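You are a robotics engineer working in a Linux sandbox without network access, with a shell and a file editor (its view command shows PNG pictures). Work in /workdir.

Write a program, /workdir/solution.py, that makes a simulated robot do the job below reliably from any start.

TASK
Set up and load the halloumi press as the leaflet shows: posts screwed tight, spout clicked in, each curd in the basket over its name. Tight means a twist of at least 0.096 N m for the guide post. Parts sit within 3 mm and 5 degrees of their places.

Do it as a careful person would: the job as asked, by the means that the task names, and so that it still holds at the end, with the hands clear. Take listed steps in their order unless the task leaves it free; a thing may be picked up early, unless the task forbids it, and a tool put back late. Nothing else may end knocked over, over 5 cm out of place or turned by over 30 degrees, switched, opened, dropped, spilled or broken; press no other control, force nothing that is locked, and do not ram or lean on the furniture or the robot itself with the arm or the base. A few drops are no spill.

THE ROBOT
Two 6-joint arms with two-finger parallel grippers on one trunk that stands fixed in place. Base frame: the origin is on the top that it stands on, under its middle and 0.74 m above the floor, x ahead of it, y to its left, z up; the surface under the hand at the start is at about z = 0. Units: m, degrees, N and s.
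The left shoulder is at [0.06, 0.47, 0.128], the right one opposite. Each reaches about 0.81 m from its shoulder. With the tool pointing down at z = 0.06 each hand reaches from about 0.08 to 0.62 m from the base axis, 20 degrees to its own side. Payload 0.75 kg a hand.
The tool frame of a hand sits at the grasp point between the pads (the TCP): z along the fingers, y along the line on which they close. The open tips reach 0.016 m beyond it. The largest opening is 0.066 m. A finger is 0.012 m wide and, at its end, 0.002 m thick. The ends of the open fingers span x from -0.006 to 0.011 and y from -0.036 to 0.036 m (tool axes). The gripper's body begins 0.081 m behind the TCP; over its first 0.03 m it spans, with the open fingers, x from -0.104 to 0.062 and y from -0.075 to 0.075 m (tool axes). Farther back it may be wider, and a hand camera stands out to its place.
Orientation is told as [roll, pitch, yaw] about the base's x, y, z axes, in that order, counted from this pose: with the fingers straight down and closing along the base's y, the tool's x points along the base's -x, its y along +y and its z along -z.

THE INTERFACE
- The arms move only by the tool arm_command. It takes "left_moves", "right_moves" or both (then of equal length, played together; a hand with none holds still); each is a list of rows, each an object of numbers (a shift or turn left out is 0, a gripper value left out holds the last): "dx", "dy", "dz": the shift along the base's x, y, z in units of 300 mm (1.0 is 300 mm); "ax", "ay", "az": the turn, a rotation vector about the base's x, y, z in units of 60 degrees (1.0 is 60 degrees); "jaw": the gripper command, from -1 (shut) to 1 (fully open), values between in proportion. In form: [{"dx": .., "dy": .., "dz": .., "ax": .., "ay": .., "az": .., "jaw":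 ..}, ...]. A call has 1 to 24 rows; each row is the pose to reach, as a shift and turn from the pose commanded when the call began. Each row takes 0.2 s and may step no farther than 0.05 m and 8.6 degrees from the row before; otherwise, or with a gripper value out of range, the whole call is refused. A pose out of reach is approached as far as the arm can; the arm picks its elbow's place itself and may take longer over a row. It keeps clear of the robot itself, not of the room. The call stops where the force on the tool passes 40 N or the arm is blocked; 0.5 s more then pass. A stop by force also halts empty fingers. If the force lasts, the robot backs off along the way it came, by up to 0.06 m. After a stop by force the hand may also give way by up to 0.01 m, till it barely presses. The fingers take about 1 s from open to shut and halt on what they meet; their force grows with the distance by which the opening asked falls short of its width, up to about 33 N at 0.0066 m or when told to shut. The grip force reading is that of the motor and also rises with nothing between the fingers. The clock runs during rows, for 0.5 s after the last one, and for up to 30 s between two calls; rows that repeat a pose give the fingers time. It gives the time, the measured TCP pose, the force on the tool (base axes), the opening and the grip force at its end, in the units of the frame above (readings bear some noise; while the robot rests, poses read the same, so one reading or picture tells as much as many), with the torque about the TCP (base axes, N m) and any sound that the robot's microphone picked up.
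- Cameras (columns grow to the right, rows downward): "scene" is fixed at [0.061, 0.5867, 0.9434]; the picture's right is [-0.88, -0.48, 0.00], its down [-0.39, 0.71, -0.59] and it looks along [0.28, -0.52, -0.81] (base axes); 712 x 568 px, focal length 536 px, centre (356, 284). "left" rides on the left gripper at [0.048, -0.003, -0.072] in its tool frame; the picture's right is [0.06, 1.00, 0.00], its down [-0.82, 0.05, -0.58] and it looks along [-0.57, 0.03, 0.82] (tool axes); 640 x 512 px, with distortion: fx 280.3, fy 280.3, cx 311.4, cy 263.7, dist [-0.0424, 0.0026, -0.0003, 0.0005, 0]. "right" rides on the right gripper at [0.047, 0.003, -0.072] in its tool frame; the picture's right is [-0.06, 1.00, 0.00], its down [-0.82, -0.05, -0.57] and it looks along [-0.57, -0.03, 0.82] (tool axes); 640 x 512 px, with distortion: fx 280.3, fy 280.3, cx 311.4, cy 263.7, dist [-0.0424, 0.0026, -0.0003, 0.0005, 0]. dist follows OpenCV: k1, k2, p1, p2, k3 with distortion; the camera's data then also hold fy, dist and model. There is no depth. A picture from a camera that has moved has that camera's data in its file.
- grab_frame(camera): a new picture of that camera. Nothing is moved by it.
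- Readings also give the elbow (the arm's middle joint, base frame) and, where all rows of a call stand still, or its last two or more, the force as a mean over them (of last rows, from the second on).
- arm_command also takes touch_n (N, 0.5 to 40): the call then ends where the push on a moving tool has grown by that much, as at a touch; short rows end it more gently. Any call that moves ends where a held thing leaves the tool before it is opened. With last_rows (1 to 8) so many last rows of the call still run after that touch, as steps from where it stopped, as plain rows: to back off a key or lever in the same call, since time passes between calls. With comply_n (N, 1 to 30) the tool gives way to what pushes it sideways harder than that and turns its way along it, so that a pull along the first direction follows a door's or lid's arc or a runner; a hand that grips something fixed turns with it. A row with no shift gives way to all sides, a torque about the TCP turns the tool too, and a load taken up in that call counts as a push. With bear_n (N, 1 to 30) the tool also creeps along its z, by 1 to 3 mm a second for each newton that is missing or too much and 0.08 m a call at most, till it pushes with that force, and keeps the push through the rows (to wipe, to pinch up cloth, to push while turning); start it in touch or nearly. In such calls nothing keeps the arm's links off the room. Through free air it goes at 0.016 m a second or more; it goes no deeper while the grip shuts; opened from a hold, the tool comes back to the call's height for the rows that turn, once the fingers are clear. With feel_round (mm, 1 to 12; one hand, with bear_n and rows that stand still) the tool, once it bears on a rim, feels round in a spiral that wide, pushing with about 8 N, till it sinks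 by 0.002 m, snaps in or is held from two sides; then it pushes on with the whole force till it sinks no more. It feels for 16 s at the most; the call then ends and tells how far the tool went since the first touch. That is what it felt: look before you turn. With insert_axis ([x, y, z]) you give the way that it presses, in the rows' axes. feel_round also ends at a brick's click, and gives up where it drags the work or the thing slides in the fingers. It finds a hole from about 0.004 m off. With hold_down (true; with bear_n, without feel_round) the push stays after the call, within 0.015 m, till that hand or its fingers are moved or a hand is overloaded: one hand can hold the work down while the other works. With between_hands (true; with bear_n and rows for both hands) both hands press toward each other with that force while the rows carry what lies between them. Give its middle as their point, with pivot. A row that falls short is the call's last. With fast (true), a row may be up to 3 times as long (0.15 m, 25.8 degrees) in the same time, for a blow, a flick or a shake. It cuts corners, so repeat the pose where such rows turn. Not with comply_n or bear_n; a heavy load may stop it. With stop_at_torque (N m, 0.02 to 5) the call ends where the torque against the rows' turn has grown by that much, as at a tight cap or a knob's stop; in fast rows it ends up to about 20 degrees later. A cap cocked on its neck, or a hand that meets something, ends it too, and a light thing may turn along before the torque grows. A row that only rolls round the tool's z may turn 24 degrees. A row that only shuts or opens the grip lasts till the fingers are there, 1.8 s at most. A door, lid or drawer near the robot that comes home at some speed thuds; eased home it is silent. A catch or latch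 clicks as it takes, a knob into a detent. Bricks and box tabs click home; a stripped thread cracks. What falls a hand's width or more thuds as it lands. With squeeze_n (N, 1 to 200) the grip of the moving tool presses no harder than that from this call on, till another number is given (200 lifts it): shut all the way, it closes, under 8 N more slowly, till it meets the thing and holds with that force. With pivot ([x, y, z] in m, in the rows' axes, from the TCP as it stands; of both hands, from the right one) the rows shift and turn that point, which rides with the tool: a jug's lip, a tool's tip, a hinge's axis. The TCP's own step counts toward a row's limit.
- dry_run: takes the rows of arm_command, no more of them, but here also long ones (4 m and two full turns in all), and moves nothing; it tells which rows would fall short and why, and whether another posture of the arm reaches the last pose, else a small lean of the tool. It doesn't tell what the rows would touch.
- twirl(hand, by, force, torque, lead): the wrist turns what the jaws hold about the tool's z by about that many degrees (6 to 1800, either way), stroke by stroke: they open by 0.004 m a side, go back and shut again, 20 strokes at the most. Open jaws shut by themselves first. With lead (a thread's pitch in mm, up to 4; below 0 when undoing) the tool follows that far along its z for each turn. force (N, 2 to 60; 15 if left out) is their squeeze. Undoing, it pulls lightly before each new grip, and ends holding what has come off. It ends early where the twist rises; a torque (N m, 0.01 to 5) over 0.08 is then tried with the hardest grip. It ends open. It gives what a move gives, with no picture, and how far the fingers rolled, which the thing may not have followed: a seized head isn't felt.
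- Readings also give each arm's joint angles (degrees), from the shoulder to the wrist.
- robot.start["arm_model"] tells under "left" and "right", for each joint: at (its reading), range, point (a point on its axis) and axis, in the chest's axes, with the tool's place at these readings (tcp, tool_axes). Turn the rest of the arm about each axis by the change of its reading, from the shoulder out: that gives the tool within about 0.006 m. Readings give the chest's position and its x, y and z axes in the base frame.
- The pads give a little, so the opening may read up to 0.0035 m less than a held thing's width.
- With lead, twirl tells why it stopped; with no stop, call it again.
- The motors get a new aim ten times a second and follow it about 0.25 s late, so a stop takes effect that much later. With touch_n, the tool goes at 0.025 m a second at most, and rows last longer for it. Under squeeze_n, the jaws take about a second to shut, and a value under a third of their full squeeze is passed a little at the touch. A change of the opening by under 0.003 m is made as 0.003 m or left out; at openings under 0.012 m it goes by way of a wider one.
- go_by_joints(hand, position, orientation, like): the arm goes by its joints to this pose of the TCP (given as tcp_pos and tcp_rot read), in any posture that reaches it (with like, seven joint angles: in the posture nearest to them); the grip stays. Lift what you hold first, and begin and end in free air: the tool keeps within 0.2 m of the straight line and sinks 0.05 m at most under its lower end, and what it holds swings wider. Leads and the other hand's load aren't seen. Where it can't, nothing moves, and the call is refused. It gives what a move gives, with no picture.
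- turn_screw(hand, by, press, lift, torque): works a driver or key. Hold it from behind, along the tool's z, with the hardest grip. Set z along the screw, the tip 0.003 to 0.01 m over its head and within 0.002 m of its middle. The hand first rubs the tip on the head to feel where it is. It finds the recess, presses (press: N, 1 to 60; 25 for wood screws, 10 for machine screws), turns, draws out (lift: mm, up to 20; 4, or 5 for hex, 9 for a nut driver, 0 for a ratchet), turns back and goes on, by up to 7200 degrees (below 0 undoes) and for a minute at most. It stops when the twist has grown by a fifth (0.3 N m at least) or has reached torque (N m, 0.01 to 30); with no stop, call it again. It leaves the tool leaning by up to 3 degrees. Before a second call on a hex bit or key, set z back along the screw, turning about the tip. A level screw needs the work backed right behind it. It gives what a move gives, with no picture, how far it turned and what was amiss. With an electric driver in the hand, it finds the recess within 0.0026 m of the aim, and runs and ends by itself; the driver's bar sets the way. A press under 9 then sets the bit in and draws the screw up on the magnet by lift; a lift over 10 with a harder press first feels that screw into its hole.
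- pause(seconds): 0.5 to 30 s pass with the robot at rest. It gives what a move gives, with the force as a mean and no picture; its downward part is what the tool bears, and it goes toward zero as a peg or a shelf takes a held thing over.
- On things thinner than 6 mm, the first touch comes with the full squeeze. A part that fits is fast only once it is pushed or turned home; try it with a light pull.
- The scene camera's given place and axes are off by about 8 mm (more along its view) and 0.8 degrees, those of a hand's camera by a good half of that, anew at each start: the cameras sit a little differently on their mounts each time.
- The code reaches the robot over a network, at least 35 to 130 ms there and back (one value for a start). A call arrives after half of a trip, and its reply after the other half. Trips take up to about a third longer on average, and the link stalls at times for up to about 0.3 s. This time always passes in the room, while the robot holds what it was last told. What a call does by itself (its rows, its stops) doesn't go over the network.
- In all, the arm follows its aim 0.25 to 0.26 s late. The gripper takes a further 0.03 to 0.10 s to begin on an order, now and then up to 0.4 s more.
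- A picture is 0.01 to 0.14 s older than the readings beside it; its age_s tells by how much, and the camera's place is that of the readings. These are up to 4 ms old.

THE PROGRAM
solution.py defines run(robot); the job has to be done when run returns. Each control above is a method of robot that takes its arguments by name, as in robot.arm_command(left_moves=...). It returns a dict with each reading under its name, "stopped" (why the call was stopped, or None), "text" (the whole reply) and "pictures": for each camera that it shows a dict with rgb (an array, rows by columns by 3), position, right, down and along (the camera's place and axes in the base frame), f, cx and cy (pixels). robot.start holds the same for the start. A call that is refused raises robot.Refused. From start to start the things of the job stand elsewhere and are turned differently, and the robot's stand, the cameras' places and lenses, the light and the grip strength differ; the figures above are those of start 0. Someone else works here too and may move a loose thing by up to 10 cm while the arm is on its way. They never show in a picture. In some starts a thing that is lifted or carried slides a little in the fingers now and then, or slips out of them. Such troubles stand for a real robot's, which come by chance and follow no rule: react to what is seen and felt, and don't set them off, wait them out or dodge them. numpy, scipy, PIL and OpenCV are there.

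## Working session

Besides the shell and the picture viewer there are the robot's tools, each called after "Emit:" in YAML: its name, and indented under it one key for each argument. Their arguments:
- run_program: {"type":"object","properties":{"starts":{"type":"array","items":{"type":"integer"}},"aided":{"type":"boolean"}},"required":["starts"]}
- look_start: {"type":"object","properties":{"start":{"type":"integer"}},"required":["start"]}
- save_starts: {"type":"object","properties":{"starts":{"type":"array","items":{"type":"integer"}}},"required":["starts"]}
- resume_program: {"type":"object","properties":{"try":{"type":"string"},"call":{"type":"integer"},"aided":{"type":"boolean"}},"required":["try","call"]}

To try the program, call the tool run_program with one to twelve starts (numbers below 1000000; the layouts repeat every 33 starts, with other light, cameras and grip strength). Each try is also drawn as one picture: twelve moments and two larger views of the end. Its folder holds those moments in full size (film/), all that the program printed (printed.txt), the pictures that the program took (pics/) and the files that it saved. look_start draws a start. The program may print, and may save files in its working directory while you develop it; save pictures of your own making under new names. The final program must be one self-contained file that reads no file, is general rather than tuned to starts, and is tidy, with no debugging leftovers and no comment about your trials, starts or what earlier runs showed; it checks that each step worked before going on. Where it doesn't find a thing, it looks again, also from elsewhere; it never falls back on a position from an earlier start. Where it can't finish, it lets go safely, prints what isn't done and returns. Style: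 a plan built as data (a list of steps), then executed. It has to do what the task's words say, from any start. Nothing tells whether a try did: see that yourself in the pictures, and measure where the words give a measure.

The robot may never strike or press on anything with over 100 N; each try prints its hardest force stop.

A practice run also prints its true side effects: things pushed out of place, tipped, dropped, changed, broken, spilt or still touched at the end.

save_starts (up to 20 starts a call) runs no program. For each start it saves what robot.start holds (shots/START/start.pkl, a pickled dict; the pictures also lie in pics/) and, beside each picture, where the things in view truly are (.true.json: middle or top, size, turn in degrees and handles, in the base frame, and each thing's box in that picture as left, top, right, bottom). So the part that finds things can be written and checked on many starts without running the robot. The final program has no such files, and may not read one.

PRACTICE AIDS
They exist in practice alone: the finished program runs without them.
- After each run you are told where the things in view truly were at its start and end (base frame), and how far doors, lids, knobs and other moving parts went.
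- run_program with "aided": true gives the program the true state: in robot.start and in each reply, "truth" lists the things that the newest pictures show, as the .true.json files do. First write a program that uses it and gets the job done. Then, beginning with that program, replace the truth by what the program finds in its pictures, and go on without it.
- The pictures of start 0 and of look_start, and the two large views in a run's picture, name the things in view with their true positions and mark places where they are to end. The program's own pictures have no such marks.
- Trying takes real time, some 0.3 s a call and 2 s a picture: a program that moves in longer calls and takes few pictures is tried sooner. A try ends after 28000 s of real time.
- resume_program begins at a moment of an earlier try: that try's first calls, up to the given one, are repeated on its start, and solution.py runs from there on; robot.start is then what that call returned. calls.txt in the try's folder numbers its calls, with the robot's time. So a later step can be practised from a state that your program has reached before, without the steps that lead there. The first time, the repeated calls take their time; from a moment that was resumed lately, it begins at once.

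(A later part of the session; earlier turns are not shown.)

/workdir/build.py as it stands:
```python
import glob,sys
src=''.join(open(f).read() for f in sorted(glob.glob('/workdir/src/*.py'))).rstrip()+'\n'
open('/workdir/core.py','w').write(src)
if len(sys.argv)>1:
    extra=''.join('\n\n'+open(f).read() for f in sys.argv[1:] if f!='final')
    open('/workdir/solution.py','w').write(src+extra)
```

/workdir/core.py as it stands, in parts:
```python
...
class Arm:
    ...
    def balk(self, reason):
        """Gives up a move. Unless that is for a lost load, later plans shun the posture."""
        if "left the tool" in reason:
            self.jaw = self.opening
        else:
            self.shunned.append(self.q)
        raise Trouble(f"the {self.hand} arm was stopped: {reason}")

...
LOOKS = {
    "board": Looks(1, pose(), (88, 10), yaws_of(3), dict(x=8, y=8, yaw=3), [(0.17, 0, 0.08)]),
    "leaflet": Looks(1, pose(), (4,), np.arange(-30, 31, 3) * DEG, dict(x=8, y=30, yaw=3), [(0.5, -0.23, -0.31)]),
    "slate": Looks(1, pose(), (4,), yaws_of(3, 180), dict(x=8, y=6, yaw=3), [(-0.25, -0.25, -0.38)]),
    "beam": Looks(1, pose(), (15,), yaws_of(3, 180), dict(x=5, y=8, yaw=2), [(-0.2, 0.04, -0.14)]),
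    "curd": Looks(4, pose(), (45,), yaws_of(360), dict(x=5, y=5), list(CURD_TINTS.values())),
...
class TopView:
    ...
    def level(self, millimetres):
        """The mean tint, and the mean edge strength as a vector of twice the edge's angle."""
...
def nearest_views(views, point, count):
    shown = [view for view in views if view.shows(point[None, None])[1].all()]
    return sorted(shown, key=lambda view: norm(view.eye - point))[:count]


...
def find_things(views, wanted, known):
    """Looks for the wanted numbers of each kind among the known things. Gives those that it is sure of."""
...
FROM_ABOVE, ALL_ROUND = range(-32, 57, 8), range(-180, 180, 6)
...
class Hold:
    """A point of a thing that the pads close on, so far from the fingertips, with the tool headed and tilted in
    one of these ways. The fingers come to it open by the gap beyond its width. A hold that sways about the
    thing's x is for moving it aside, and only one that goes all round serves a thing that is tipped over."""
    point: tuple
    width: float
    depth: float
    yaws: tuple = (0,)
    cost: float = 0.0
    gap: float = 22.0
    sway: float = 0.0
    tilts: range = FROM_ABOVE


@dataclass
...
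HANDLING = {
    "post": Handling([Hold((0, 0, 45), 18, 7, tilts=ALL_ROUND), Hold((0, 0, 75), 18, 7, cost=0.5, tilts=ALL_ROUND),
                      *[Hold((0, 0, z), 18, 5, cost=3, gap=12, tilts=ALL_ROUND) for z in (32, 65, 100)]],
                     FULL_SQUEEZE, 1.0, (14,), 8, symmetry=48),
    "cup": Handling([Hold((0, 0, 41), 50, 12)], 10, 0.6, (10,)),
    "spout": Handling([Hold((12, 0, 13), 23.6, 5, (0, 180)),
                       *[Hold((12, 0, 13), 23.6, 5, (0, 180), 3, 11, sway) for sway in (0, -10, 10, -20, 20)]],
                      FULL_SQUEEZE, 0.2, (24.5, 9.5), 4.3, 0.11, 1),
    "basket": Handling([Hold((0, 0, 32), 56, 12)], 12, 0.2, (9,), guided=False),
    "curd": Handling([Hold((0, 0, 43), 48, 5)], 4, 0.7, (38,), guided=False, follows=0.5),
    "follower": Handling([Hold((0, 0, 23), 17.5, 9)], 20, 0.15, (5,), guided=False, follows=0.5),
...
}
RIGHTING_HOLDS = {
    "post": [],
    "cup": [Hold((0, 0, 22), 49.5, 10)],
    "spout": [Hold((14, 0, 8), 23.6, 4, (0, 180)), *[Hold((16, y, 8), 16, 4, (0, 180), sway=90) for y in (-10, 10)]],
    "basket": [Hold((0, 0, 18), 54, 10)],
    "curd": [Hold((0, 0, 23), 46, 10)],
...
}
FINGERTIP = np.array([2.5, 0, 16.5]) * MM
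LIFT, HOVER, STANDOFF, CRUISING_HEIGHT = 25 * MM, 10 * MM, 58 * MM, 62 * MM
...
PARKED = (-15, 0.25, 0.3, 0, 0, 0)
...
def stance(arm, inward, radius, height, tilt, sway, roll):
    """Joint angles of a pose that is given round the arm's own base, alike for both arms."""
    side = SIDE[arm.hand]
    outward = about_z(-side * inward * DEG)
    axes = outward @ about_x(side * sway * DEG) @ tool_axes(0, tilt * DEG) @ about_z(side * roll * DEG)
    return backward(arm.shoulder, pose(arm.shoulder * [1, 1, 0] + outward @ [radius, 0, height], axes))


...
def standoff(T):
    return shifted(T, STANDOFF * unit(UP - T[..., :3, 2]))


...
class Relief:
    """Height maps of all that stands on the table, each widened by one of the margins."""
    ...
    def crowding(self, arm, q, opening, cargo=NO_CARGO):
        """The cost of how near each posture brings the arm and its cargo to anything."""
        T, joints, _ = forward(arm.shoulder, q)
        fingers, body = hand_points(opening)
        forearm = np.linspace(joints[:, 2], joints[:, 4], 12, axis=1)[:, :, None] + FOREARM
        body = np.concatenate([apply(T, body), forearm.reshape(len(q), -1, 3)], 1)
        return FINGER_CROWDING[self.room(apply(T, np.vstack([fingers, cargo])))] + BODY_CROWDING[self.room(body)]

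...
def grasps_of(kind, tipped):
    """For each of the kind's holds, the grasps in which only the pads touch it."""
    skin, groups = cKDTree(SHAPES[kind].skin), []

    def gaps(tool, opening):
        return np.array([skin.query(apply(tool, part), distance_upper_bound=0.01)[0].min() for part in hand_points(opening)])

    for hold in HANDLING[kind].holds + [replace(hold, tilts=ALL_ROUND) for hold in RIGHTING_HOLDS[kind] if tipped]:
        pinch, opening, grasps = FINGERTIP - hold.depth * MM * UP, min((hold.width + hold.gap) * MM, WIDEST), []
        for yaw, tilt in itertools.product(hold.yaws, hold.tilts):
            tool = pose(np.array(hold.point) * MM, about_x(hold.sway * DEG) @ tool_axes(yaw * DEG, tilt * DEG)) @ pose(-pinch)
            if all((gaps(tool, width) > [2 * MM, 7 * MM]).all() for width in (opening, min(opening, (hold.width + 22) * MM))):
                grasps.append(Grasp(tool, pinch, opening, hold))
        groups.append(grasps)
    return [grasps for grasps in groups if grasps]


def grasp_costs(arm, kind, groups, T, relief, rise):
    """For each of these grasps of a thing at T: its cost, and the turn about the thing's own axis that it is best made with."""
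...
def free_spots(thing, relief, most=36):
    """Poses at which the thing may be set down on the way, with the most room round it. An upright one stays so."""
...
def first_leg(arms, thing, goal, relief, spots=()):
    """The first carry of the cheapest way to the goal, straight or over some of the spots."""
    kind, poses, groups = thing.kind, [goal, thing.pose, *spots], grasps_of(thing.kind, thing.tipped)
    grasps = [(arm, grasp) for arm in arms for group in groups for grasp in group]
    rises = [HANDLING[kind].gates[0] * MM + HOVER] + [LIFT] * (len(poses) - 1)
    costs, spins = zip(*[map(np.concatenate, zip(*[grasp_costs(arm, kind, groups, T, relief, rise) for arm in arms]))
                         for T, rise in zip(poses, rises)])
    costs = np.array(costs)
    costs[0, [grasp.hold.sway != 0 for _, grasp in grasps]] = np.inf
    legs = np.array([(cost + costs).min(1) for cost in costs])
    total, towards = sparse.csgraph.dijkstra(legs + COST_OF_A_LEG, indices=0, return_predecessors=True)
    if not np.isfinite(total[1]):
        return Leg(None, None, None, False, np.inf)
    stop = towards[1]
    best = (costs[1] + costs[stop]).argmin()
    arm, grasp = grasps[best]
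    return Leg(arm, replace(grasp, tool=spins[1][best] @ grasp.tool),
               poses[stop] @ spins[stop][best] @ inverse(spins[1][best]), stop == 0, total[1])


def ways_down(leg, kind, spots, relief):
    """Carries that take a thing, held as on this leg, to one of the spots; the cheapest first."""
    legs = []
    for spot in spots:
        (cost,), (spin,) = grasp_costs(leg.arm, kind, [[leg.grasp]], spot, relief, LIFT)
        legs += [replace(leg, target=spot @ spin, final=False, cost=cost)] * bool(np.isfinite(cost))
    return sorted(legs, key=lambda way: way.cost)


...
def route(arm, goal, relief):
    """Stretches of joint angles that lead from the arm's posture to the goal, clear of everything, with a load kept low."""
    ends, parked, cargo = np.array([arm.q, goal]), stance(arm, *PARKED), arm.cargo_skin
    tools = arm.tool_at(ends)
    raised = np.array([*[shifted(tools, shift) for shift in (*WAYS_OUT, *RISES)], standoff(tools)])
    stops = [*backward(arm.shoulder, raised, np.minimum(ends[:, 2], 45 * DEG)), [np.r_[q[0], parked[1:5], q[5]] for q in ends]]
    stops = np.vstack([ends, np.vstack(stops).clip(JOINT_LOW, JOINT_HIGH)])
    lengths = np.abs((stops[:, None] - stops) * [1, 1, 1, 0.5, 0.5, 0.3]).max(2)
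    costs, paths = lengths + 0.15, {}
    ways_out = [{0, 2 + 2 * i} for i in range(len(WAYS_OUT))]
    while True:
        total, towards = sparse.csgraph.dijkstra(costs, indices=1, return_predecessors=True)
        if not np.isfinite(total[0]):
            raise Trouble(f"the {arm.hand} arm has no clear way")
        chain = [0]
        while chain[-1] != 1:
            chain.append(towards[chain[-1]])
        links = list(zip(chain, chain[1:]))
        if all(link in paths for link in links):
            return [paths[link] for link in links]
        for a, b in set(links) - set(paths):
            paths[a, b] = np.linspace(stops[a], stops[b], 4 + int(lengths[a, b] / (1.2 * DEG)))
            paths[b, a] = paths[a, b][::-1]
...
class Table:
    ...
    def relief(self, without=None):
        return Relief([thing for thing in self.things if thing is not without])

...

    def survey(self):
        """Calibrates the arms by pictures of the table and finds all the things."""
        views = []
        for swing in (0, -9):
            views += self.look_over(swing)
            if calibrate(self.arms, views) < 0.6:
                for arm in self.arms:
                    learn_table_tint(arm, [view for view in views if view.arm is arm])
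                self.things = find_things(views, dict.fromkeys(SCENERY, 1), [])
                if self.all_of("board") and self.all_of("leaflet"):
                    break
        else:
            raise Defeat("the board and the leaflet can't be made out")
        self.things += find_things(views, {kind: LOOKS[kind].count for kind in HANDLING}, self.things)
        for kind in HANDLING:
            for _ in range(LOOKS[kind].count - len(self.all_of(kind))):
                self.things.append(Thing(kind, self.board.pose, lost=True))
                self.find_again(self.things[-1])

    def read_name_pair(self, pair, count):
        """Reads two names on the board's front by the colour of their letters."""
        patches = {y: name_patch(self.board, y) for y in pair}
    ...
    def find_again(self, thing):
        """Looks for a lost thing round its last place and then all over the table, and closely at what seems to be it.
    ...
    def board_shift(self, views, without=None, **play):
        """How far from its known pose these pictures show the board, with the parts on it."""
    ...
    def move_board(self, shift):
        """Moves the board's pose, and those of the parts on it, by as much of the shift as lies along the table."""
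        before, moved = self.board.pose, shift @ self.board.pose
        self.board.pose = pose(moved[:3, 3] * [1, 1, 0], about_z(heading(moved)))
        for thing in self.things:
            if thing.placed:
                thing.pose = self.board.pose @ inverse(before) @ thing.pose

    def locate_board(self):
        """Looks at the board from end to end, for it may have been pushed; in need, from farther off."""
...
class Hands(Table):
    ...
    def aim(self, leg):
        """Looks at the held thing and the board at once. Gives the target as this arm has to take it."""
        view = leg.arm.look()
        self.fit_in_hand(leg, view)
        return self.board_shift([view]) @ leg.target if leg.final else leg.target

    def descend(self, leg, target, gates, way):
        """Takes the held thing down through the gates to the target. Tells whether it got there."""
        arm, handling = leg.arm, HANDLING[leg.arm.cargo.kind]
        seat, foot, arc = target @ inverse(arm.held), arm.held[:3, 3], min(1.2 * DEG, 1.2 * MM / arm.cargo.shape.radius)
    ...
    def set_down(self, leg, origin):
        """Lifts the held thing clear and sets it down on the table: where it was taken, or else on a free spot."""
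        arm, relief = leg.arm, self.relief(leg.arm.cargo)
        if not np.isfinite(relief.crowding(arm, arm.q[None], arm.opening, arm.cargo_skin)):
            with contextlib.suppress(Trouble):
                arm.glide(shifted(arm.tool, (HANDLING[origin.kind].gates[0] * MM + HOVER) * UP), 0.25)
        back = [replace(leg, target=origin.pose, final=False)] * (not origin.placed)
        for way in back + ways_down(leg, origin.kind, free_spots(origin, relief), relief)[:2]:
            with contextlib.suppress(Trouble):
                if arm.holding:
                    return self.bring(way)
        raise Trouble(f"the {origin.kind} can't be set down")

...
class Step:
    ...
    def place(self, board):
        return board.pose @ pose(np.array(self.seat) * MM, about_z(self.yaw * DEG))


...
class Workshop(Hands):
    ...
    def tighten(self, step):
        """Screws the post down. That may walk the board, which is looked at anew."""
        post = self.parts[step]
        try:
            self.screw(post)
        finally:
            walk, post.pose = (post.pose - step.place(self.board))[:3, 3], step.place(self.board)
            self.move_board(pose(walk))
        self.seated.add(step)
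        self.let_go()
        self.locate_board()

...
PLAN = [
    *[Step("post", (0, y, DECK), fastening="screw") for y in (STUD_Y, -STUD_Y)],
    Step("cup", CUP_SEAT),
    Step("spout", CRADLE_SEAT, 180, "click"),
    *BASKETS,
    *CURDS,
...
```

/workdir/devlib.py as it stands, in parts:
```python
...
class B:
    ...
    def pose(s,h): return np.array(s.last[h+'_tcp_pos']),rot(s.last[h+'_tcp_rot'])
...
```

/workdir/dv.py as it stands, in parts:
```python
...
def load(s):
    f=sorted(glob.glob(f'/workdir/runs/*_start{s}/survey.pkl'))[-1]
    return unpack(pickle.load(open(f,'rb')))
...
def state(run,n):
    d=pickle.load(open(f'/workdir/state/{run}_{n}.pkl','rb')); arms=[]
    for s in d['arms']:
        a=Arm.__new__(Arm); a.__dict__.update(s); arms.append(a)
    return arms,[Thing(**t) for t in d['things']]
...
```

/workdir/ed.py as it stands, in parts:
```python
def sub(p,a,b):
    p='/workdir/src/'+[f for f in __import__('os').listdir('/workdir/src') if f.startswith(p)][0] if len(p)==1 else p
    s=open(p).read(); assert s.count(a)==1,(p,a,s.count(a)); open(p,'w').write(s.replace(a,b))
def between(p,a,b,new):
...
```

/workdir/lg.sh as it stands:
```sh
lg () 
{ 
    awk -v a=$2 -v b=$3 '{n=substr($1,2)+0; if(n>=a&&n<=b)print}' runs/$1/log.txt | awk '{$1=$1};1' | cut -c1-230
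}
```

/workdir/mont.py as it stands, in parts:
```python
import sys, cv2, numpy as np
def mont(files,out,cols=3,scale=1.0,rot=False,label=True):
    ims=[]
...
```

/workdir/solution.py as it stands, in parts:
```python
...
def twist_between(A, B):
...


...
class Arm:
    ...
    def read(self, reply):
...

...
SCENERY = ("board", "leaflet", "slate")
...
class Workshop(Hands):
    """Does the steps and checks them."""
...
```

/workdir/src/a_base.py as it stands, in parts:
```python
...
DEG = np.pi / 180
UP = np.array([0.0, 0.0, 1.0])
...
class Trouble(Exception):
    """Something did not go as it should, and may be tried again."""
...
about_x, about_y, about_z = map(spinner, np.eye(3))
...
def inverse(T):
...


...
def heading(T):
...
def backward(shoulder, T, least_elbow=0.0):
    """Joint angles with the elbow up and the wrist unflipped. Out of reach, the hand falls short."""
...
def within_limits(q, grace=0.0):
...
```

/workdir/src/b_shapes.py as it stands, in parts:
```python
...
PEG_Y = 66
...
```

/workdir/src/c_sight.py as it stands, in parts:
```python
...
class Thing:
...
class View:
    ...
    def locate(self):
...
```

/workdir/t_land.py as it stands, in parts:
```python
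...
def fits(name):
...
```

View /tmp/m.png

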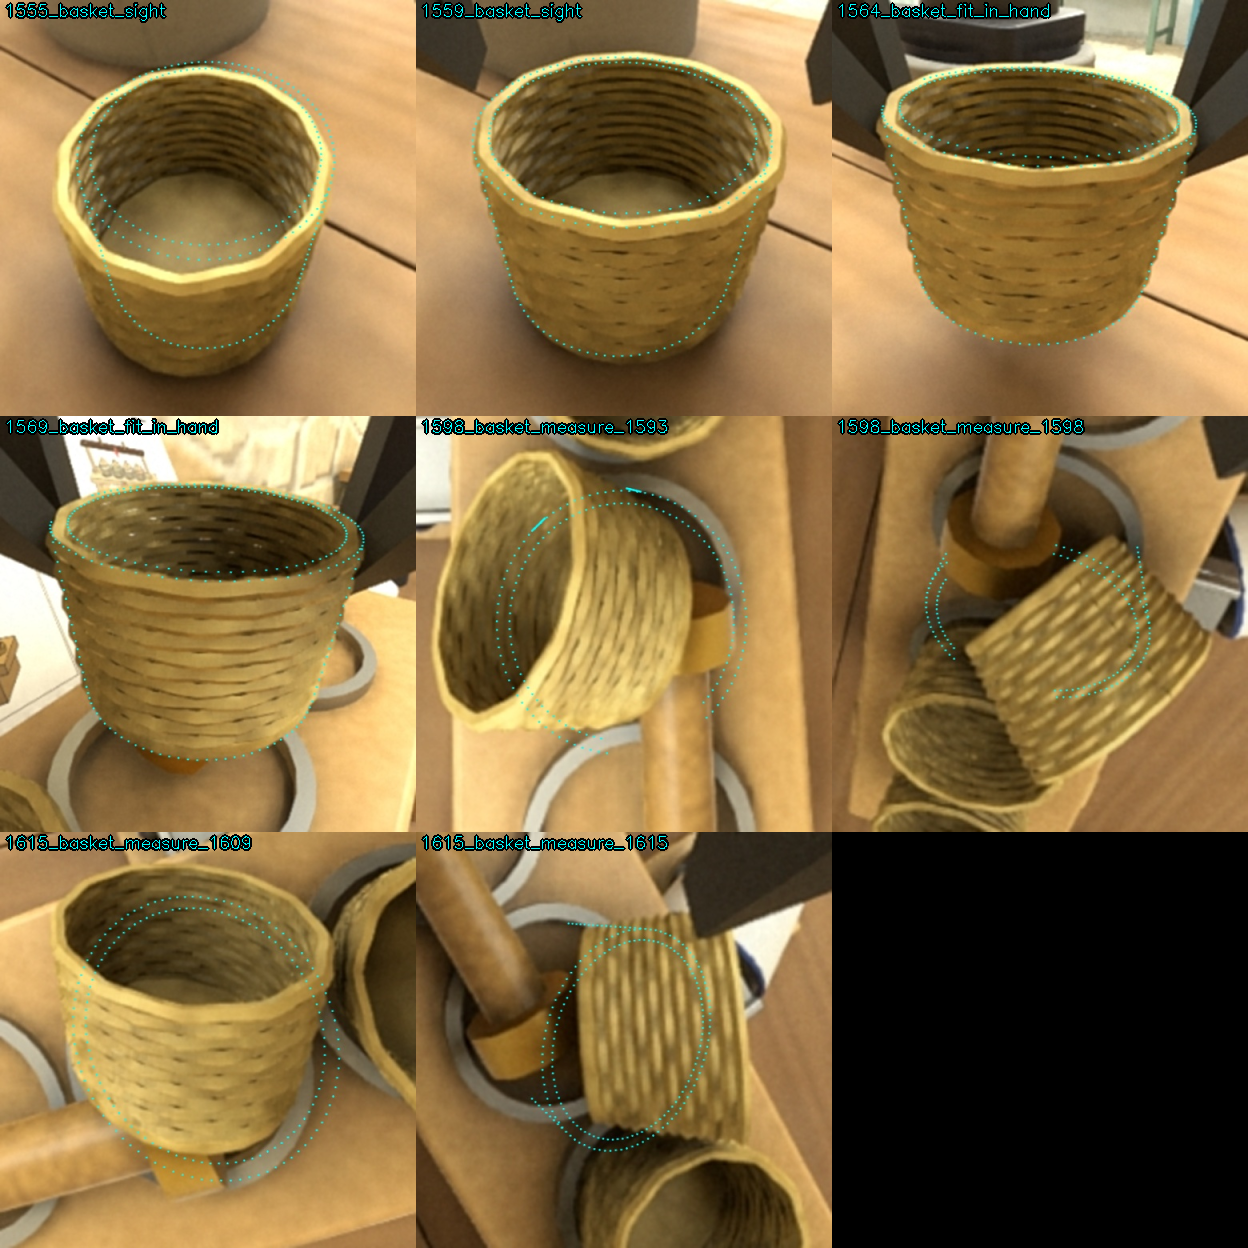

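```bash
cd /workdir && cat > t_rt.py <<'E'
from dv import *
def why(arm,goal,relief):
    print('  crowd goal',relief.crowding(arm,goal[None],arm.opening),'limits',within_limits(goal),goal/DEG)
    try: route(arm,goal,relief); print('  route ok')
    except Trouble as e: print('  ',e)
arms,things=state('033_start35',565)
for a in arms: a.cargo=None; a.opening=0.066; a.reading=stance(a,*PARKED)-a.offsets; a.shunned=[]
board=[t for t in things if t.kind=='board'][0]
print([(t.kind,(t.centre*1e3).round(),t.lost) for t in things if t.kind in('post','cup','spout')])
import pickle
F=[]
f=open('runs/033_start35/fits.pkl','rb')
while True:
    try: F.append(pickle.load(f))
    except EOFError: break
last=[x for x in F if x['n']==887][-1]
others=[Thing(k,T) for k,T in last['others']]+[board]
spout=[t for t in others if t.kind=='spout'][0]
rest=[t for t in others if t is not spout]
goal=PLAN[3].place(board)
t0=time.time(); leg=first_leg(arms,spout,goal,Relief(rest)); print(time.time()-t0,leg.arm.hand,leg.cost,leg.grasp.hold)
T=spout.pose@leg.grasp.tool
why(leg.arm,backward(leg.arm.shoulder,standoff(T)),Relief(others))
print(backward(leg.arm.shoulder,T)/DEG)
print(Relief(rest).crowding(leg.arm,backward(leg.arm.shoulder,np.array([T,standoff(T)])),leg.grasp.opening))
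E
python3 build.py && python3 t_rt.py
```

```text
[('post', array([ 285., -529.,  246.]), False), ('spout', array([496., 280.,   8.]), False), ('post', array([ 375., -395.,   12.]), False), ('cup', array([359.,   3.,  36.]), False)]
0.3164985179901123 right 9.202792964847783 Hold(point=(14, 0, 8), width=23.6, depth=4, yaws=(0, 180), cost=0.0, gap=22.0, sway=0.0, tilts=range(-180, 180, 6))
  crowd goal [0.4] limits True [  47.82   44.25   57.38   26.74  103.08 -131.72]
  route ok
[  49.26   45.31   66.39   26.68   93.46 -135.05]
[1.5 0.3]
```

```bash
cd /workdir && . ./lg.sh; lg 033_start35 60 275 | grep -v "settle\|  merit\|locate_board\|find_again post f" | cut -c1-190 | head -70
```

```text
[64] {99: 'plain', 33: 'mint', -33: 'plain', -99: 'chilli'} [('plain', False), ('plain', False), ('mint', False), ('chilli', False)]
[64] === STEP 0 post
[64] SAVED
[64] post [ 666.2 -423. 11.2] right tilt 27/66 pinch [ 0. 0. 45.] cost 9.4 -> [435.9 171.9 86. ] final
[70] sight post found 0.94 moved [-0.9 0.3 1.2 -0. 0. 0. ]
[70] merit 1.07
[73] sight post found 0.95 moved [-0.2 0.1 -0.2 0. -0. -0. ]
[73] merit 1.06
[77] grip w 16.8 f 32.9 F [-1.3 0.2 -0.2] M [0.0, -0.11, -0.06]
[79] fit_in_hand post found 0.93 moved [ 0.2 0. 0.2 0. -0.2 0.1]
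[81] DROP post [593.6 -74.1 263.2] lean 51
[82] BALK right the held thing left the tool q [ 44.9 36.7 44.1 -28.3 55.5 -85.5] tcp [581. -60.8 257.4] w 66.0 f 0.0 F [ 0.4 0. -0.7] M [-0.07, 0.07, 0.03]
[82] TROUBLE step 0 the right arm was stopped: the held thing left the tool
[82] -- free_hands
[98] -- find_again post
[122] stray post reach 0.20 merit 0.87 [ 569.7 -134. 12.5] lean 94
[139] stray post reach 0.10 merit 0.77 [ 569. -134.9 15.4] lean 92
[139] post [ 569. -134.9 15.4] right tilt 28/66 pinch [ 0. 0. 100.] cost 14.6 -> [435.5 171.1 86. ] final
[147] sight post found 0.91 moved [ 0.4 -0.4 0.3 0. -0. 0.2]
[147] merit 0.95
[153] sight post found 0.93 moved [ 0.4 1.6 -1. 0. -0. -0.1]
[153] merit 0.96
[157] grip w 16.8 f 33.0 F [-2.9 -0.5 0.5] M [-0.04, 0.14, 0.0]
[159] fit_in_hand post found 0.94 moved [-0.2 0.8 1.6 0.2 -0.3 -0.5]
[164] fit_in_hand post found 0.87 moved [-1.2 -1.5 2.2 0.5 -0. -0.1]
[164] aim board found 0.00 moved [0. 0. 0. 0. 0. 0.]
[164] TROUBLE step 0 the board isn't where it was
[164] -- free_hands
[164] -- set_down post
[170] fit_in_hand post found 0.92 moved [-0.3 1.2 0.1 -0. -0.1 -0. ]
[173] lower to 0: -3.6 lateral [-0. 0.3 1.2 0.9] z [0.4 3.6] rot [ 0.3 -0.4 -0.2] w 16.8 f 32.9 F [-1.2 -1.5 -2.1] M [0.01, 0.05, 0.03]
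[189] post [ 568.8 -134.7 11.5] right tilt 33/60 pinch [ 0. 0. 100.] cost 14.8 -> [435.7 170.9 86. ] final
[193] sight post found 0.94 moved [-5. -1. 1.8 -0. 0. 1.4]
[193] merit 0.92
[196] sight post found 0.98 moved [-0. 0.3 0.3 0. 0. -0.2]
[196] merit 0.99
[200] grip w 16.8 f 33.0 F [0.2 0.3 0.1] M [0.07, -0.08, -0.06]
[202] fit_in_hand post found 0.93 moved [-0.2 1. 0.7 -0.1 2.7 0.1]
[207] fit_in_hand post found 0.83 moved [-1. -1.4 2.1 0.3 -0.8 0. ]
[207] aim board found 0.00 moved [0. 0. 0. 0. 0. 0.]
[207] TROUBLE step 0 the board isn't where it was
[207] -- free_hands
[207] -- set_down post
[212] fit_in_hand post found 0.93 moved [ 0.7 1.2 -0.7 -0.1 0.1 0.2]
[215] lower to 0: 0.4 lateral [-0. 0.2 -1.7 0.3] z [ 1.3 -0.4] rot [ 0.2 -0.1 0.4] w 16.8 f 32.7 F [ 4.6 2.4 -2.9] M [0.05, 0.14, 0.0]
[231] post [ 565. -135.6 14.1] right tilt 28/66 pinch [ 0. 0. 100.] cost 14.5 -> [435.6 171.1 86. ] final
[236] sight post found 0.87 moved [ 2.1 -2.2 0.8 0. 0. -0.7]
[236] merit 0.90
[239] sight post found 0.93 moved [ 0.1 1.6 -0.5 0. -0. -0.1]
[239] merit 0.97
[241] grip w 16.8 f 32.9 F [ 6.8 3.1 -0.5] M [-0.07, 0.12, 0.01]
[243] fit_in_hand post found 0.91 moved [-4.8 0.2 8.3 0.8 -7.8 -0.2]
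[249] fit_in_hand post found 0.62 moved [ -4.4 -1. 17.9 0.2 -17.5 -0.3]
[249] aim board found 0.00 moved [0. 0. 0. 0. 0. 0.]
[249] TROUBLE step 0 the board isn't where it was
[249] -- free_hands
[249] -- set_down post
[255] fit_in_hand post found 0.66 moved [-0. 1.2 1.8 -0.2 -3.9 0.1]
[259] BALK right it is held up q [13.6 38.9 87.3 73.2 50.8 53.4] tcp [ 561.5 -195.8 37.2] w 16.8 f 33.0 F [-3.8 0. 3.4] M [-0.43, 0.41, -0.07]
[259] FAILED set_down the post can't be set down
[259] FAILED free_hands the post can't be set down
[259] -- free_hands
[259] -- set_down post
[263] fit_in_hand post found 0.81 moved [-9. -0.2 -3. 0.1 -6.6 -0.1]
[267] BALK right it is held up q [12.3 40.3 86.8 80.5 55.3 46.4] tcp [ 565.6 -193.7 48.5] w 16.8 f 33.6 F [-0.6 -1.6 10.9] M [-1.91, 0.68, -0.99]
[267] FAILED set_down the post can't be set down
[267] FAILED free_hands the post can't be set down
[267] -- free_hands
[267] -- set_down post
[268] FAILED set_down the post can't be set down
```

```bash
cd /workdir && rm -rf src_033 && cp -r src src_033 && cat ed.py && python3 - <<'E'
from ed import *
# 1 board height
sub('h','''        self.things += find_things(views, {kind: LOOKS[kind].count for kind in HANDLING}, self.things)
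''','''        self.level(views)
        self.things += find_things(views, {kind: LOOKS[kind].count for kind in HANDLING}, self.things)
''')
sub('h','''                self.find_again(self.things[-1])

''','''                self.find_again(self.things[-1])
        self.locate_board()

''')
sub('h','''    def survey(self):
''','''    def level(self, views):
        """Sets the arms' height by the board, whose edges tell it better than the grain of the table does."""
        with contextlib.suppress(Trouble):
            self.move_board(self.board_shift(nearest_views(views, self.board.centre, 8), x=4, y=4, z=5))
        error = self.board.pose[2, 3] * UP
        self.move_board(pose(-error))
        for arm in self.arms:
            arm.shoulder = arm.shoulder - error
        for view in views:
            view.locate()

    def survey(self):
''')
sub('h','''        """Moves the board's pose, and those of the parts on it, by as much of the shift as lies along the table."""
        before, moved = self.board.pose, shift @ self.board.pose
        self.board.pose = pose(moved[:3, 3] * [1, 1, 0], about_z(heading(moved)))
''','''        """Moves the board's pose, and those of the parts on it, by the shift. The board stays level."""
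        before, moved = self.board.pose, shift @ self.board.pose
        self.board.pose = pose(moved[:3, 3], about_z(heading(moved)))
''')
sub('h','self.move_board(pose(walk))','self.move_board(pose(walk * [1, 1, 0]))')
# 2,4
sub('g','FULL_SQUEEZE, 0.2, (24.5, 9.5), 4.3, 0.11, 1)','FULL_SQUEEZE, 0.2, (24.5, 9.5), 3.1, 0.11, 1)')
sub('g','Hold((0, 0, 43), 48, 5)','Hold((0, 0, 42.5), 48, 5)')
# 3
sub('g','''    one of these ways. The fingers come to it open by the gap beyond its width. A hold that sways about the
    thing's x is for moving it aside, and only one that goes all round serves a thing that is tipped over."""''',
'''    one of these ways, and swayed about the thing's x. The fingers come to it open by the gap beyond its width.
    Only a hold that goes all round serves a thing that is tipped over, and only a final one puts it in its place."""''')
sub('g','''    tilts: range = FROM_ABOVE
''','''    tilts: range = FROM_ABOVE
    final: bool = True
''')
sub('g','''*[Hold((0, 0, z), 18, 5, cost=3, gap=12, tilts=ALL_ROUND) for z in (32, 65, 100)]],''','''*[Hold((0, 0, z), 18, 5, cost=3, gap=12, tilts=ALL_ROUND, final=z < 100) for z in (32, 65, 100)]],''')
sub('g','''*[Hold((12, 0, 13), 23.6, 5, (0, 180), 3, 11, sway) for sway in (0, -10, 10, -20, 20)]],''','''*[Hold((12, 0, 13), 23.6, 5, (0, 180), 3, 11, sway, final=not sway) for sway in (0, -10, 10, -20, 20)]],''')
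sub('g','''    for hold in HANDLING[kind].holds + [replace(hold, tilts=ALL_ROUND) for hold in RIGHTING_HOLDS[kind] if tipped]:
''','''    righting = [replace(hold, tilts=ALL_ROUND, final=False) for hold in RIGHTING_HOLDS[kind]]
    for hold in HANDLING[kind].holds + righting * tipped:
''')
sub('g','costs[0, [grasp.hold.sway != 0 for _, grasp in grasps]] = np.inf','costs[0, [not grasp.hold.final for _, grasp in grasps]] = np.inf')
# 5
sub('g','''            raise Trouble(f"the {arm.hand} arm has no clear way")
''','''            arm.shunned.append(goal)
            raise Trouble(f"the {arm.hand} arm has no clear way")
''')
sub('g','''    """Stretches of joint angles that lead from the arm's posture to the goal, clear of everything, with a load kept low."""''',
'''    """Stretches of joint angles that lead from the arm's posture to the goal, clear of everything, with a load kept low.
    A goal that can't be reached is shunned."""''')
sub('h','''        return self.board_shift([view]) @ leg.target if leg.final else leg.target
''','''        try:
            return self.board_shift([view]) @ leg.target if leg.final else leg.target
        except Trouble as reason:
            leg.arm.balk(str(reason))
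''')
sub('g','''def ways_down(leg, kind, spots, relief):
    """Carries that take a thing, held as on this leg, to one of the spots; the cheapest first."""
    legs = []
    for spot in spots:
        (cost,), (spin,) = grasp_costs(leg.arm, kind, [[leg.grasp]], spot, relief, LIFT)
''','''def ways_down(leg, spots, relief):
    """Carries that take the leg's thing, as it now lies in the fingers, to one of the spots; the cheapest first."""
    legs, grasp = [], replace(leg.grasp, tool=inverse(leg.arm.held))
    for spot in spots:
        (cost,), (spin,) = grasp_costs(leg.arm, leg.arm.cargo.kind, [[grasp]], spot, relief, LIFT)
''')
sub('h','''        back = [replace(leg, target=origin.pose, final=False)] * (not origin.placed)
        for way in back + ways_down(leg, origin.kind, free_spots(origin, relief), relief)[:2]:
''','''        home = [origin.pose] * (not origin.placed)
        ways = ways_down(leg, home, relief) + ways_down(leg, free_spots(origin, relief), relief)[:2]
        for way in ways + [replace(leg, target=spot, final=False) for spot in home]:
''')
E
python3 build.py && cat t_right.py && timeout 550 python3 t_right.py
```

```text
def sub(p,a,b):
    p='/workdir/src/'+[f for f in __import__('os').listdir('/workdir/src') if f.startswith(p)][0] if len(p)==1 else p
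    s=open(p).read(); assert s.count(a)==1,(p,a,s.count(a)); open(p,'w').write(s.replace(a,b))
def between(p,a,b,new):
    p='/workdir/src/'+[f for f in __import__('os').listdir('/workdir/src') if f.startswith(p)][0] if len(p)==1 else p
    s=open(p).read(); assert s.count(a)==1,(p,a,s.count(a)); i=s.index(a); j=s.index(b,i); open(p,'w').write(s[:i]+new+s[j:])
# offline: can a tipped thing be brought to its place?
import t_kin
from t_kin import *
rng=np.random.default_rng(int(sys.argv[1]))
t_kin.LOG=LOG=[]
for kind in sys.argv[2:]:
    t0=time.time(); G=grasps_of(kind,True); print(kind,'groups',[(g[0].hold.point,len(g)) for g in G],'%.0fs'%(time.time()-t0),flush=True)
    for ri,rest in enumerate(RESTS[kind]):
        if np.allclose(rest,LOOKS[kind].rest): continue
        out=[]
        for trial in range(4):
            st=int(rng.integers(33)); s=setup(st); step=[p for p in PLAN if p.kind==kind][int(rng.integers(LOOKS[kind].count))]
            t=s.all_of(kind)[0]; rel=s.relief(t)
            while True:
                T=pose((rng.uniform(.12,.55),rng.uniform(-.35,.35),0),about_z(rng.uniform(0,7)))@rest
                if rel.room(apply(T,t.shape.skin[::5])[None]*[1,1,0]+8*MM*UP)[0]>=3: break
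            t.pose=T; LOG.clear(); t0=time.time()
            try: s.carry_to(t,step.place(s.board),False); r='ok'
            except Trouble as e: r='FAIL %s'%e
            out.append('   st%d (%.2f %.2f) %s %s %.0fs'%(st,*T[:2,3],''.join(LOG),r,time.time()-t0))
        print(' rest',ri,'lean %.0f'%(lean(rest)/DEG)); print('\n'.join(out),flush=True)Traceback (most recent call last):
  File "/workdir/t_right.py", line 4, in <module>
    rng=np.random.default_rng(int(sys.argv[1]))
                                  ~~~~~~~~^^^
IndexError: list index out of range
```

```bash
cd /workdir && cat t_kin.py; (timeout 560 python3 t_right.py 1 cup spout basket post > /tmp/r1.txt 2>&1 & timeout 560 python3 t_right.py 2 curd follower beam weight > /tmp/r2.txt 2>&1; wait); cat /tmp/r1.txt /tmp/r2.txt | cut -c1-150
```

```text
# offline kinematic dry run of the whole plan: perfect moves, perfect sight
from dv import *
import sys, traceback
class R: pass
def send(a,c,**o):
    c=np.array(c); a.calls[0]+=1
    assert len(c)<=23,len(c)
    a.command=c[-1]; a.clicked=True; a.reply={'stopped':None,'text':'snap',a.hand+'_moment':[0,0,0.3*(a.jaw==0)]}
def drive(a,t,free=True,relax=True):
    send(a,list(t)+[t[-1]]*4*relax); a.reading=t[-1]-a.offsets
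    if a.cargo: a.cargo.pose=a.tool@a.held
    if not within_limits(t,5.5*DEG): LOG.append('LIMIT %s'%np.round(t[np.argmax(strain(t))]/DEG))
def grip(a,o,**k): a.jaw=min(o,WIDEST); a.opening=a.jaw if o>0 else .017
Arm.send,Arm.drive,Arm.grip,Arm.look=send,drive,grip,lambda a:types.SimpleNamespace(stand_at=lambda T:0,tool=np.eye(4))
Table.refit=lambda s,t,v,*a,**k:True
Table.board_shift=lambda s,*a,**k:np.eye(4)
Workshop.fit_in_hand=lambda *a:None
Workshop.close_on=lambda s,a,t,w:(a.grip(0),setattr(a,'opening',w))
_take=Workshop.take
def take(s,t,leg):
    LOG.append('%s%d/%d(%.0f)'%(leg.arm.hand[0].upper(),lean(-t.pose@leg.grasp.tool)/DEG+.5,lean(-leg.target@leg.grasp.tool)/DEG+.5,leg.cost)+('' if leg.final else '>[%.2f %.2f]>'%tuple(leg.target[:2,3]))); _take(s,t,leg)
Workshop.take=take
_bs=best_stroke
def bs(*a):
    arm,S=_bs(*a); LOG.append('screw%s%d/%d'%(arm.hand[0].upper(),lean(-S[0])/DEG+.5,5*len(S)-5)); return arm,S
core.best_stroke=bs
K={'plain curd':'plain','mint curd':'mint','chilli curd':'chilli'}
def setup(st):
    A,V=load(st); del V
    s=Workshop.__new__(Workshop); s.arms=list(A.values()); s.parts={}; s.seated=set(); s.carried=s.busy=None
    s.names=dict(zip(RING_Y,('plain','mint','plain','chilli'))); calls=[0]
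    for a in s.arms: a.calls=calls; a.cargo=None; a.shunned=[]; a.clicked=False; a.friction=FRICTION; a.load=0; a.jaw=a.opening=WIDEST; a.reading=stance(a,*PARKED)-a.offsets
    s.things=[Thing(k,T) for k,T in pickle.load(open(f'v/things{st}.pkl','rb'))]
    TR=[t for t in truth(st) if t['name'] in K]; left=['plain','plain','mint','chilli']
    for t in s.all_of('curd'):
        for x in TR:
            if norm(np.array(x['centre'])[:2]-t.centre[:2])<.02 and not t.flavour: t.flavour=K[x['name']]; left.remove(t.flavour)
    for t in s.all_of('curd'):
        if not t.flavour: t.flavour=left.pop()
    return s
if __name__=='__main__':
  for st in map(int,sys.argv[1:]):
    SHOP=s=setup(st); t0=time.time(); out=[]; LOG=[]
    for step in PLAN:
        LOG.clear()
        try: s.fit(step,.75)
        except (Trouble,Defeat) as e:
            LOG.append('FAIL<%s @%s>'%(e,'/'.join(f.name for f in traceback.extract_tb(e.__traceback__)[2:5])))
            t=s.parts[step]; s.seated.add(step)
            t.pose=step.place(s.board); t.placed=True; s.carried=s.busy=None
            for a in s.arms: a.reading=stance(a,*PARKED)-a.offsets; a.jaw=a.opening=WIDEST; a.cargo=None
        txt=step.kind[:4]+':'+''.join(LOG)
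        if 'FAIL' in txt or 'LIMIT' in txt or step.kind in('post','beam','spout') or any('(%d)'%c in txt for c in range(13,99)): out.append(txt)
    print(st,'%.0fs'%(time.time()-t0),s.arms[0].calls,*out,flush=True)
cup groups [((0, 0, 41), 12), ((0, 0, 22), 60)] 0s
 rest 1 lean 86
   st15 (0.25 -0.05) R44/42(12)>[0.21 -0.09]>R8/8(4) ok 4s
   st16 (0.30 0.03) L4/4(15)>[0.15 0.07]>L38/48(11)>[0.09 -0.11]>R8/8(4) ok 7s
   st28 (0.39 0.19) L44/42(15)>[0.20 0.13]>L8/8(4) ok 4s
   st24 (0.32 -0.16) R2/2(15)>[0.28 -0.09]>R38/48(11)>[0.09 0.04]>L16/16(4) ok 7s
 rest 2 lean 180
   st27 (0.13 0.12) L42/52(20)>[0.09 0.10]>R38/48(12)>[0.27 0.06]>L8/8(4) ok 7s
   st21 (0.23 0.19) L54/40(18)>[0.11 0.12]>L38/48(11)>[0.14 0.12]>R16/16(4) ok 7s
   st28 (0.31 -0.09) R42/52(19)>[0.20 -0.16]>L44/42(11)>[0.20 0.13]>L8/8(4) ok 7s
   st27 (0.25 0.05) R54/40(19)>[0.13 -0.12]>R32/54(12)>[0.27 0.06]>L8/8(4) ok 7s
spout groups [((12, 0, 13), 24), ((12, 0, 13), 24), ((12, 0, 13), 24), ((12, 0, 13), 24), ((12, 0, 13), 24), ((12, 0, 13), 24), ((14, 0, 8), 120), ((1
 rest 1 lean 90
   st29 (0.51 0.13) L0/0(24)>[0.26 0.06]>L54/36(16)>[0.15 0.24]>L16/16(6) ok 14s
   st25 (0.15 -0.01) R6/6(18)>[0.26 0.02]>L54/36(14)>[0.31 0.07]>L16/16(6) ok 14s
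   st8 (0.34 0.20) L0/0(19)>[0.23 -0.01]>L42/48(15)>[0.33 0.09]>R24/24(6) ok 14s
   st4 (0.39 0.14) L36/36(23)>[0.28 0.08]>L54/36(14)>[0.28 0.14]>L8/8(6) ok 14s
 rest 2 lean 175
   st17 (0.29 0.31) L53/42(26)>[0.25 -0.07]>R54/36(14)>[0.21 -0.07]>L24/24(6) ok 15s
   st10 (0.54 0.18) L7/7(43)>[0.29 -0.00]>L53/42(32)>[0.20 0.00]>R18/18(20)>[0.07 0.04]>R54/36(16)>[0.08 -0.11]>R16/16(6) ok 28s
   st28 (0.28 -0.08) R1/1(30)>[0.10 0.05]>L53/42(25)>[0.19 0.12]>L36/54(16)>[0.10 0.05]>L8/8(5) ok 20s
   st21 (0.24 0.17) L1/1(30)>[0.28 0.04]>L53/42(25)>[0.14 0.10]>L42/48(15)>[0.38 0.09]>R24/24(6) ok 20s
 rest 3 lean 90
   st23 (0.51 -0.34) R6/6(28)>[0.28 -0.10]>R60/30(23)>[0.20 -0.15]>R42/48(14)>[0.28 -0.15]>R16/16(6) ok 20s
   st6 (0.55 -0.17) R18/18(32)>[0.17 -0.09]>R42/48(26)>[0.19 -0.09]>L36/54(17)>[0.21 0.22]>L8/8(5) ok 21s
   st7 (0.53 0.03)  FAIL no hand can bring the spout to its place 6s
   st19 (0.19 0.32) L36/54(26)>[0.30 -0.09]>R54/36(16)>[0.13 -0.06]>L0/0(6) ok 13s
 rest 4 lean 90
   st22 (0.18 0.15) L0/0(25)>[0.16 0.04]>L42/48(21)>[0.08 0.06]>R54/36(14)>[0.31 -0.06]>R16/16(6) ok 19s
   st16 (0.18 -0.32) R6/6(25)>[0.09 -0.01]>L54/36(22)>[0.19 0.12]>L42/48(14)>[0.09 -0.01]>R8/8(5) ok 19s
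   st24 (0.48 0.31) L0/0(27)>[0.31 0.06]>L42/48(23)>[0.28 -0.06]>R42/48(15)>[0.27 0.01]>R24/24(7) ok 20s
   st6 (0.17 -0.10) L42/48(27)>[0.19 -0.09]>L36/54(17)>[0.21 0.22]>L8/8(5) ok 13s
basket groups [((0, 0, 32), 12), ((0, 0, 18), 60)] 0s
 rest 1 lean 84
   st30 (0.13 -0.29) R29/54(13)>[0.09 -0.05]>L32/32(5) ok 3s
   st12 (0.13 0.23) L35/48(11)>[0.18 -0.06]>L24/24(5) ok 3s
   st9 (0.53 0.18) L38/48(14)>[0.32 -0.00]>L32/32(5) ok 3s
   st32 (0.46 0.29) L29/54(12)>[0.07 0.09]>R8/8(4) ok 4s
 rest 2 lean 180
   st16 (0.19 -0.33) R36/61(21)>[0.21 0.18]>L30/54(13)>[0.18 -0.00]>R16/16(5) ok 6s
   st8 (0.24 0.04) L42/55(21)>[0.26 0.06]>L47/36(11)>[0.27 0.07]>R16/16(5) ok 7s
   st26 (0.32 0.24) L42/55(21)>[0.24 0.09]>L42/42(12)>[0.20 0.25]>L16/16(4) ok 7s
   st18 (0.15 -0.16) R54/42(20)>[0.11 -0.15]>L42/42(12)>[0.24 0.04]>L16/16(4) ok 7s
post groups [((0, 0, 45), 55), ((0, 0, 75), 60), ((0, 0, 32), 32), ((0, 0, 65), 48), ((0, 0, 100), 45)] 0s
 rest 0 lean 0
   st10 (0.21 0.20) R36/36(6) ok 1s
   st31 (0.33 -0.09) R12/12(4) ok 1s
   st24 (0.14 0.23) L12/12(4) ok 1s
   st3 (0.19 -0.04) R12/12(4) ok 1s
curd groups [((0, 0, 42.5), 12), ((0, 0, 23), 60)] 0s
 rest 1 lean 85
   st27 (0.36 -0.24) R31/54(12)>[0.10 -0.06]>L16/16(4) ok 4s
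   st22 (0.30 0.09) L16/5(18)>[0.15 0.14]>L31/54(11)>[0.30 -0.00]>R24/24(5) ok 7s
   st28 (0.26 0.30) L31/54(12)>[0.12 0.06]>L32/32(5) ok 4s
   st18 (0.17 -0.28) R25/60(15)>[0.22 0.10]>L24/24(5) ok 4s
 rest 2 lean 180
   st14 (0.29 0.01) R36/59(20)>[0.27 -0.11]>R43/42(11)>[0.22 -0.17]>R16/16(4) ok 7s
   st15 (0.29 0.33) L42/53(19)>[0.17 0.16]>L37/48(11)>[0.18 0.10]>R16/16(4) ok 7s
   st3 (0.30 -0.21) R54/41(19)>[0.25 -0.00]>L31/54(11)>[0.22 -0.06]>R0/0(4) ok 7s
   st16 (0.33 0.08) L42/53(20)>[0.19 0.16]>L37/48(12)>[0.18 0.16]>L24/24(5) ok 7s
follower groups [((0, 0, 23), 12), ((0, 0, 24), 36), ((0, 0, 4), 60)] 0s
 rest 1 lean 124
   st14 (0.25 0.30) L8/8(4)>[0.21 -0.06]>L0/0(4)>[0.20 0.10]> FAIL no hand can bring the follower to its place 14s
   st2 (0.17 -0.31) R0/0(4)>[0.15 -0.03]> FAIL no hand can bring the follower to its place 9s
   st11 (0.38 -0.29) R0/0(4)>[0.12 -0.00]>R34/60(9)>[0.34 -0.00]>R0/0(4)>[0.18 -0.09]> FAIL no hand can bring the follower to its place 20s
   st2 (0.29 0.33) L0/0(4)>[0.14 -0.05]>L0/0(4)>[0.30 0.10]> FAIL no hand can bring the follower to its place 14s
 rest 2 lean 180
   st1 (0.14 0.27) L0/0(4)>[0.27 -0.00]>R0/0(7)>[0.21 -0.42]> FAIL no hand can bring the follower to its place 17s
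   st3 (0.20 0.03) L16/16(5)>[0.43 0.39]>L32/32(8)>[0.06 -0.07]> FAIL no hand can bring the follower to its place 17s
   st16 (0.12 0.28)  FAIL no hand can bring the follower to its place 5s
   st15 (0.23 -0.02) L0/0(4)>[0.26 0.15]>L16/16(4)>[0.16 0.13]>L16/16(7)>[0.22 0.39]> FAIL no hand can bring the follower to its place 21s
beam groups [((0, -40, 12), 17), ((0, -20, 12), 17), ((0, 0, 12), 18), ((0, 20, 12), 17), ((0, 40, 12), 17), ((0, -66, 38), 285), ((0, 66, 38), 285), 
 rest 1 lean 90
   st17 (0.15 0.17) L42/48(15)>[0.15 0.09]>L32/32(8) ok 7s
   st3 (0.20 0.21) L36/54(13)>[0.12 0.12]>R32/32(6) ok 7s
   st30 (0.23 0.07) L0/0(19)>[0.28 0.12]>R42/48(15)>[0.22 0.01]>L32/32(8) ok 14s
   st9 (0.22 0.02) L42/48(15)>[0.30 0.16]>R32/32(8) ok 7s
weight groups [((0, 0, 22), 12), ((0, 0, 15), 60)] 0s
 rest 1 lean 90
   st28 (0.21 0.31) L42/48(14)>[0.20 0.13]>L40/40(7) ok 4s
   st26 (0.15 -0.13) R61/30(15)>[0.06 -0.15]>L24/24(5) ok 3s
   st17 (0.28 -0.08) R42/48(13)>[0.27 -0.03]>L32/32(6) ok 4s
   st27 (0.43 -0.27) R0/0(18)>[0.16 -0.12]>R36/54(14)>[0.27 0.13]>L32/32(6) ok 7s
```

```bash
cd /workdir && python3 - <<'E'
from ed import *
between('g','RIGHTING_HOLDS = {','FINGERTIP =','''righting = functools.partial(Hold, tilts=ALL_ROUND, final=False)
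RIGHTING_HOLDS = {
    "post": [],
    "cup": [righting((0, 0, 22), 49.5, 10)],
    "spout": [righting((14, 0, 8), 23.6, 4, (0, 180)), *[righting((16, y, 8), 16, 4, (0, 180), sway=90) for y in (-10, 10)]],
    "basket": [righting((0, 0, 18), 54, 10)],
    "curd": [righting((0, 0, 23), 46, 10)],
    "follower": [righting((0, 0, 24), 17.5, 5, gap=38, final=True), righting((0, 0, 4), 47, 8, final=True)],
    "beam": [righting((0, y, 32), 12, 10, (0, 180)) for y in (-PEG_Y, PEG_Y)],
    "weight": [righting((0, 0, 15), 50, 10)],
}
''')
sub('g','''    righting = [replace(hold, tilts=ALL_ROUND, final=False) for hold in RIGHTING_HOLDS[kind]]
    for hold in HANDLING[kind].holds + righting * tipped:
''','''    for hold in HANDLING[kind].holds + RIGHTING_HOLDS[kind] * tipped:
''')
E
python3 build.py && (timeout 300 python3 t_right.py 2 follower > /tmp/r2.txt 2>&1 & timeout 400 python3 t_kin.py 12 16 17 20 28 8 > /tmp/r1.txt 2>&1; wait); cat /tmp/r2.txt /tmp/r1.txt | cut -c1-330
```

```text
follower groups [((0, 0, 23), 12), ((0, 0, 24), 36), ((0, 0, 4), 60)] 0s
 rest 1 lean 124
   st27 (0.38 0.16) L0/0(4)>[0.10 -0.00]> FAIL no hand can bring the follower to its place 10s
   st29 (0.30 0.09) L14/14(15)>[0.22 0.02]>L40/84(10) ok 6s
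   st28 (0.26 0.30) L46/78(10) ok 1s
   st18 (0.17 -0.28) R42/84(12) ok 0s
 rest 2 lean 180
   st14 (0.29 0.01) R18/38(15)>[0.28 -0.10]>R52/72(10) ok 6s
   st15 (0.29 0.33) L30/26(15)>[0.19 0.17]>R46/78(10) ok 5s
   st3 (0.30 -0.21) R36/20(15)>[0.22 0.00]>R52/72(10) ok 6s
   st16 (0.33 0.08) L30/26(14)>[0.22 0.19]>L51/72(9) ok 5s
12 30s [741] post:R33/60(10)screwL0/240 post:R4/96(12)screwR0/240 spou:L24/24(6) beam:R32/32(9)
16 28s [721] post:R22/72(8)screwL0/240 post:R16/78(8)screwR0/240 spou:R8/8(5) beam:R24/24(8)
17 42s [734] post:R36/60(18)>[0.27 -0.03]>L12/12(4)screwL30/160 post:R27/66(8)screwR30/120 spou:L16/16(6) beam:L32/32(8)
20 37s [788] post:R22/72(9)screwL30/120 post:R17/78(9)screwR0/240 spou:L0/0(10)>[0.10 0.01]>R8/8(6) beam:R24/24(8)
28 60s [753] post:R43/48(11)>[0.15 -0.06]>L12/12(4)screwL0/240 post:R2/96(11)screwR40/120 spou:L0/0(6) beam:L24/24(8)
8 58s [742] post:R23/72(9)screwL0/240 post:R38/38(15)>[0.10 -0.24]>R28/66(8)screwR30/120 spou:L24/24(8) beam:L32/32(9)
```

```bash
cd /workdir && diff -r src_033 src | grep -c '^[<>]' && python3 build.py x_dev.py x_e2.py && python3 -c "import ast;ast.parse(open('solution.py').read());print('ok')"
cat > t_lv2.py <<'E'
from dv import *
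import sys
for st in sys.argv[1:]:
    A,V=load(st); s=Workshop.__new__(Workshop); s.arms=list(A.values())
    s.things=find_things(V,dict.fromkeys(SCENERY,1),[]); z0=s.arms[0].shoulder[2]; b0=s.board.pose.copy()
    s.level(V); print(st,'shoulder %.1f'%((s.arms[0].shoulder[2]-z0)*1e3),twist_between(b0,s.board.pose)[:3]*1e3,'again',(s.board_shift(nearest_views(V,s.board.centre,8),x=4,y=4,z=5)@s.board.pose-s.board.pose)[:3,3]*1e3, len(find_things(V,{k:LOOKS[k].count for k in HANDLING},s.things)),flush=True)
E
timeout 500 python3 t_lv2.py 78 80 74
```

```text
73
ok
78 shoulder 3.2 [ 1.22 -0.77  0.  ] again [ 0.03 -0.   -0.02] 14
80 shoulder 3.0 [1.69 1.22 0.  ] again [ 0.02 -0.01 -0.03] 18
74 shoulder -0.5 [-0.26 -0.01 -0.  ] again [-0.01 -0.    0.01] 17
```

```bash
cd /workdir && sed -i 's/^    s.things=find_things(V,dict/    [learn_table_tint(a,[v for v in V if v.arm is a]) for a in s.arms]\n    s.things=find_things(V,dict/' t_lv2.py && timeout 500 python3 t_lv2.py 78 80 74; tail -3 solution.py | cut -c1-120
```

```text
78 shoulder 3.2 [ 1.08 -0.71  0.  ] again [ 0.03  0.   -0.02] 19
80 shoulder 3.0 [1.69 1.22 0.  ] again [ 0.02 -0.01 -0.03] 19
74 shoulder -0.5 [-0.26 -0.01 -0.  ] again [-0.01 -0.    0.01] 19
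        if not test:
            for i in (12,13,14,15,8,11,2,3): say('FINAL',i,'%.2f'%shop.measure(PLAN[i],2))
    finally: shop.stand_down()
```

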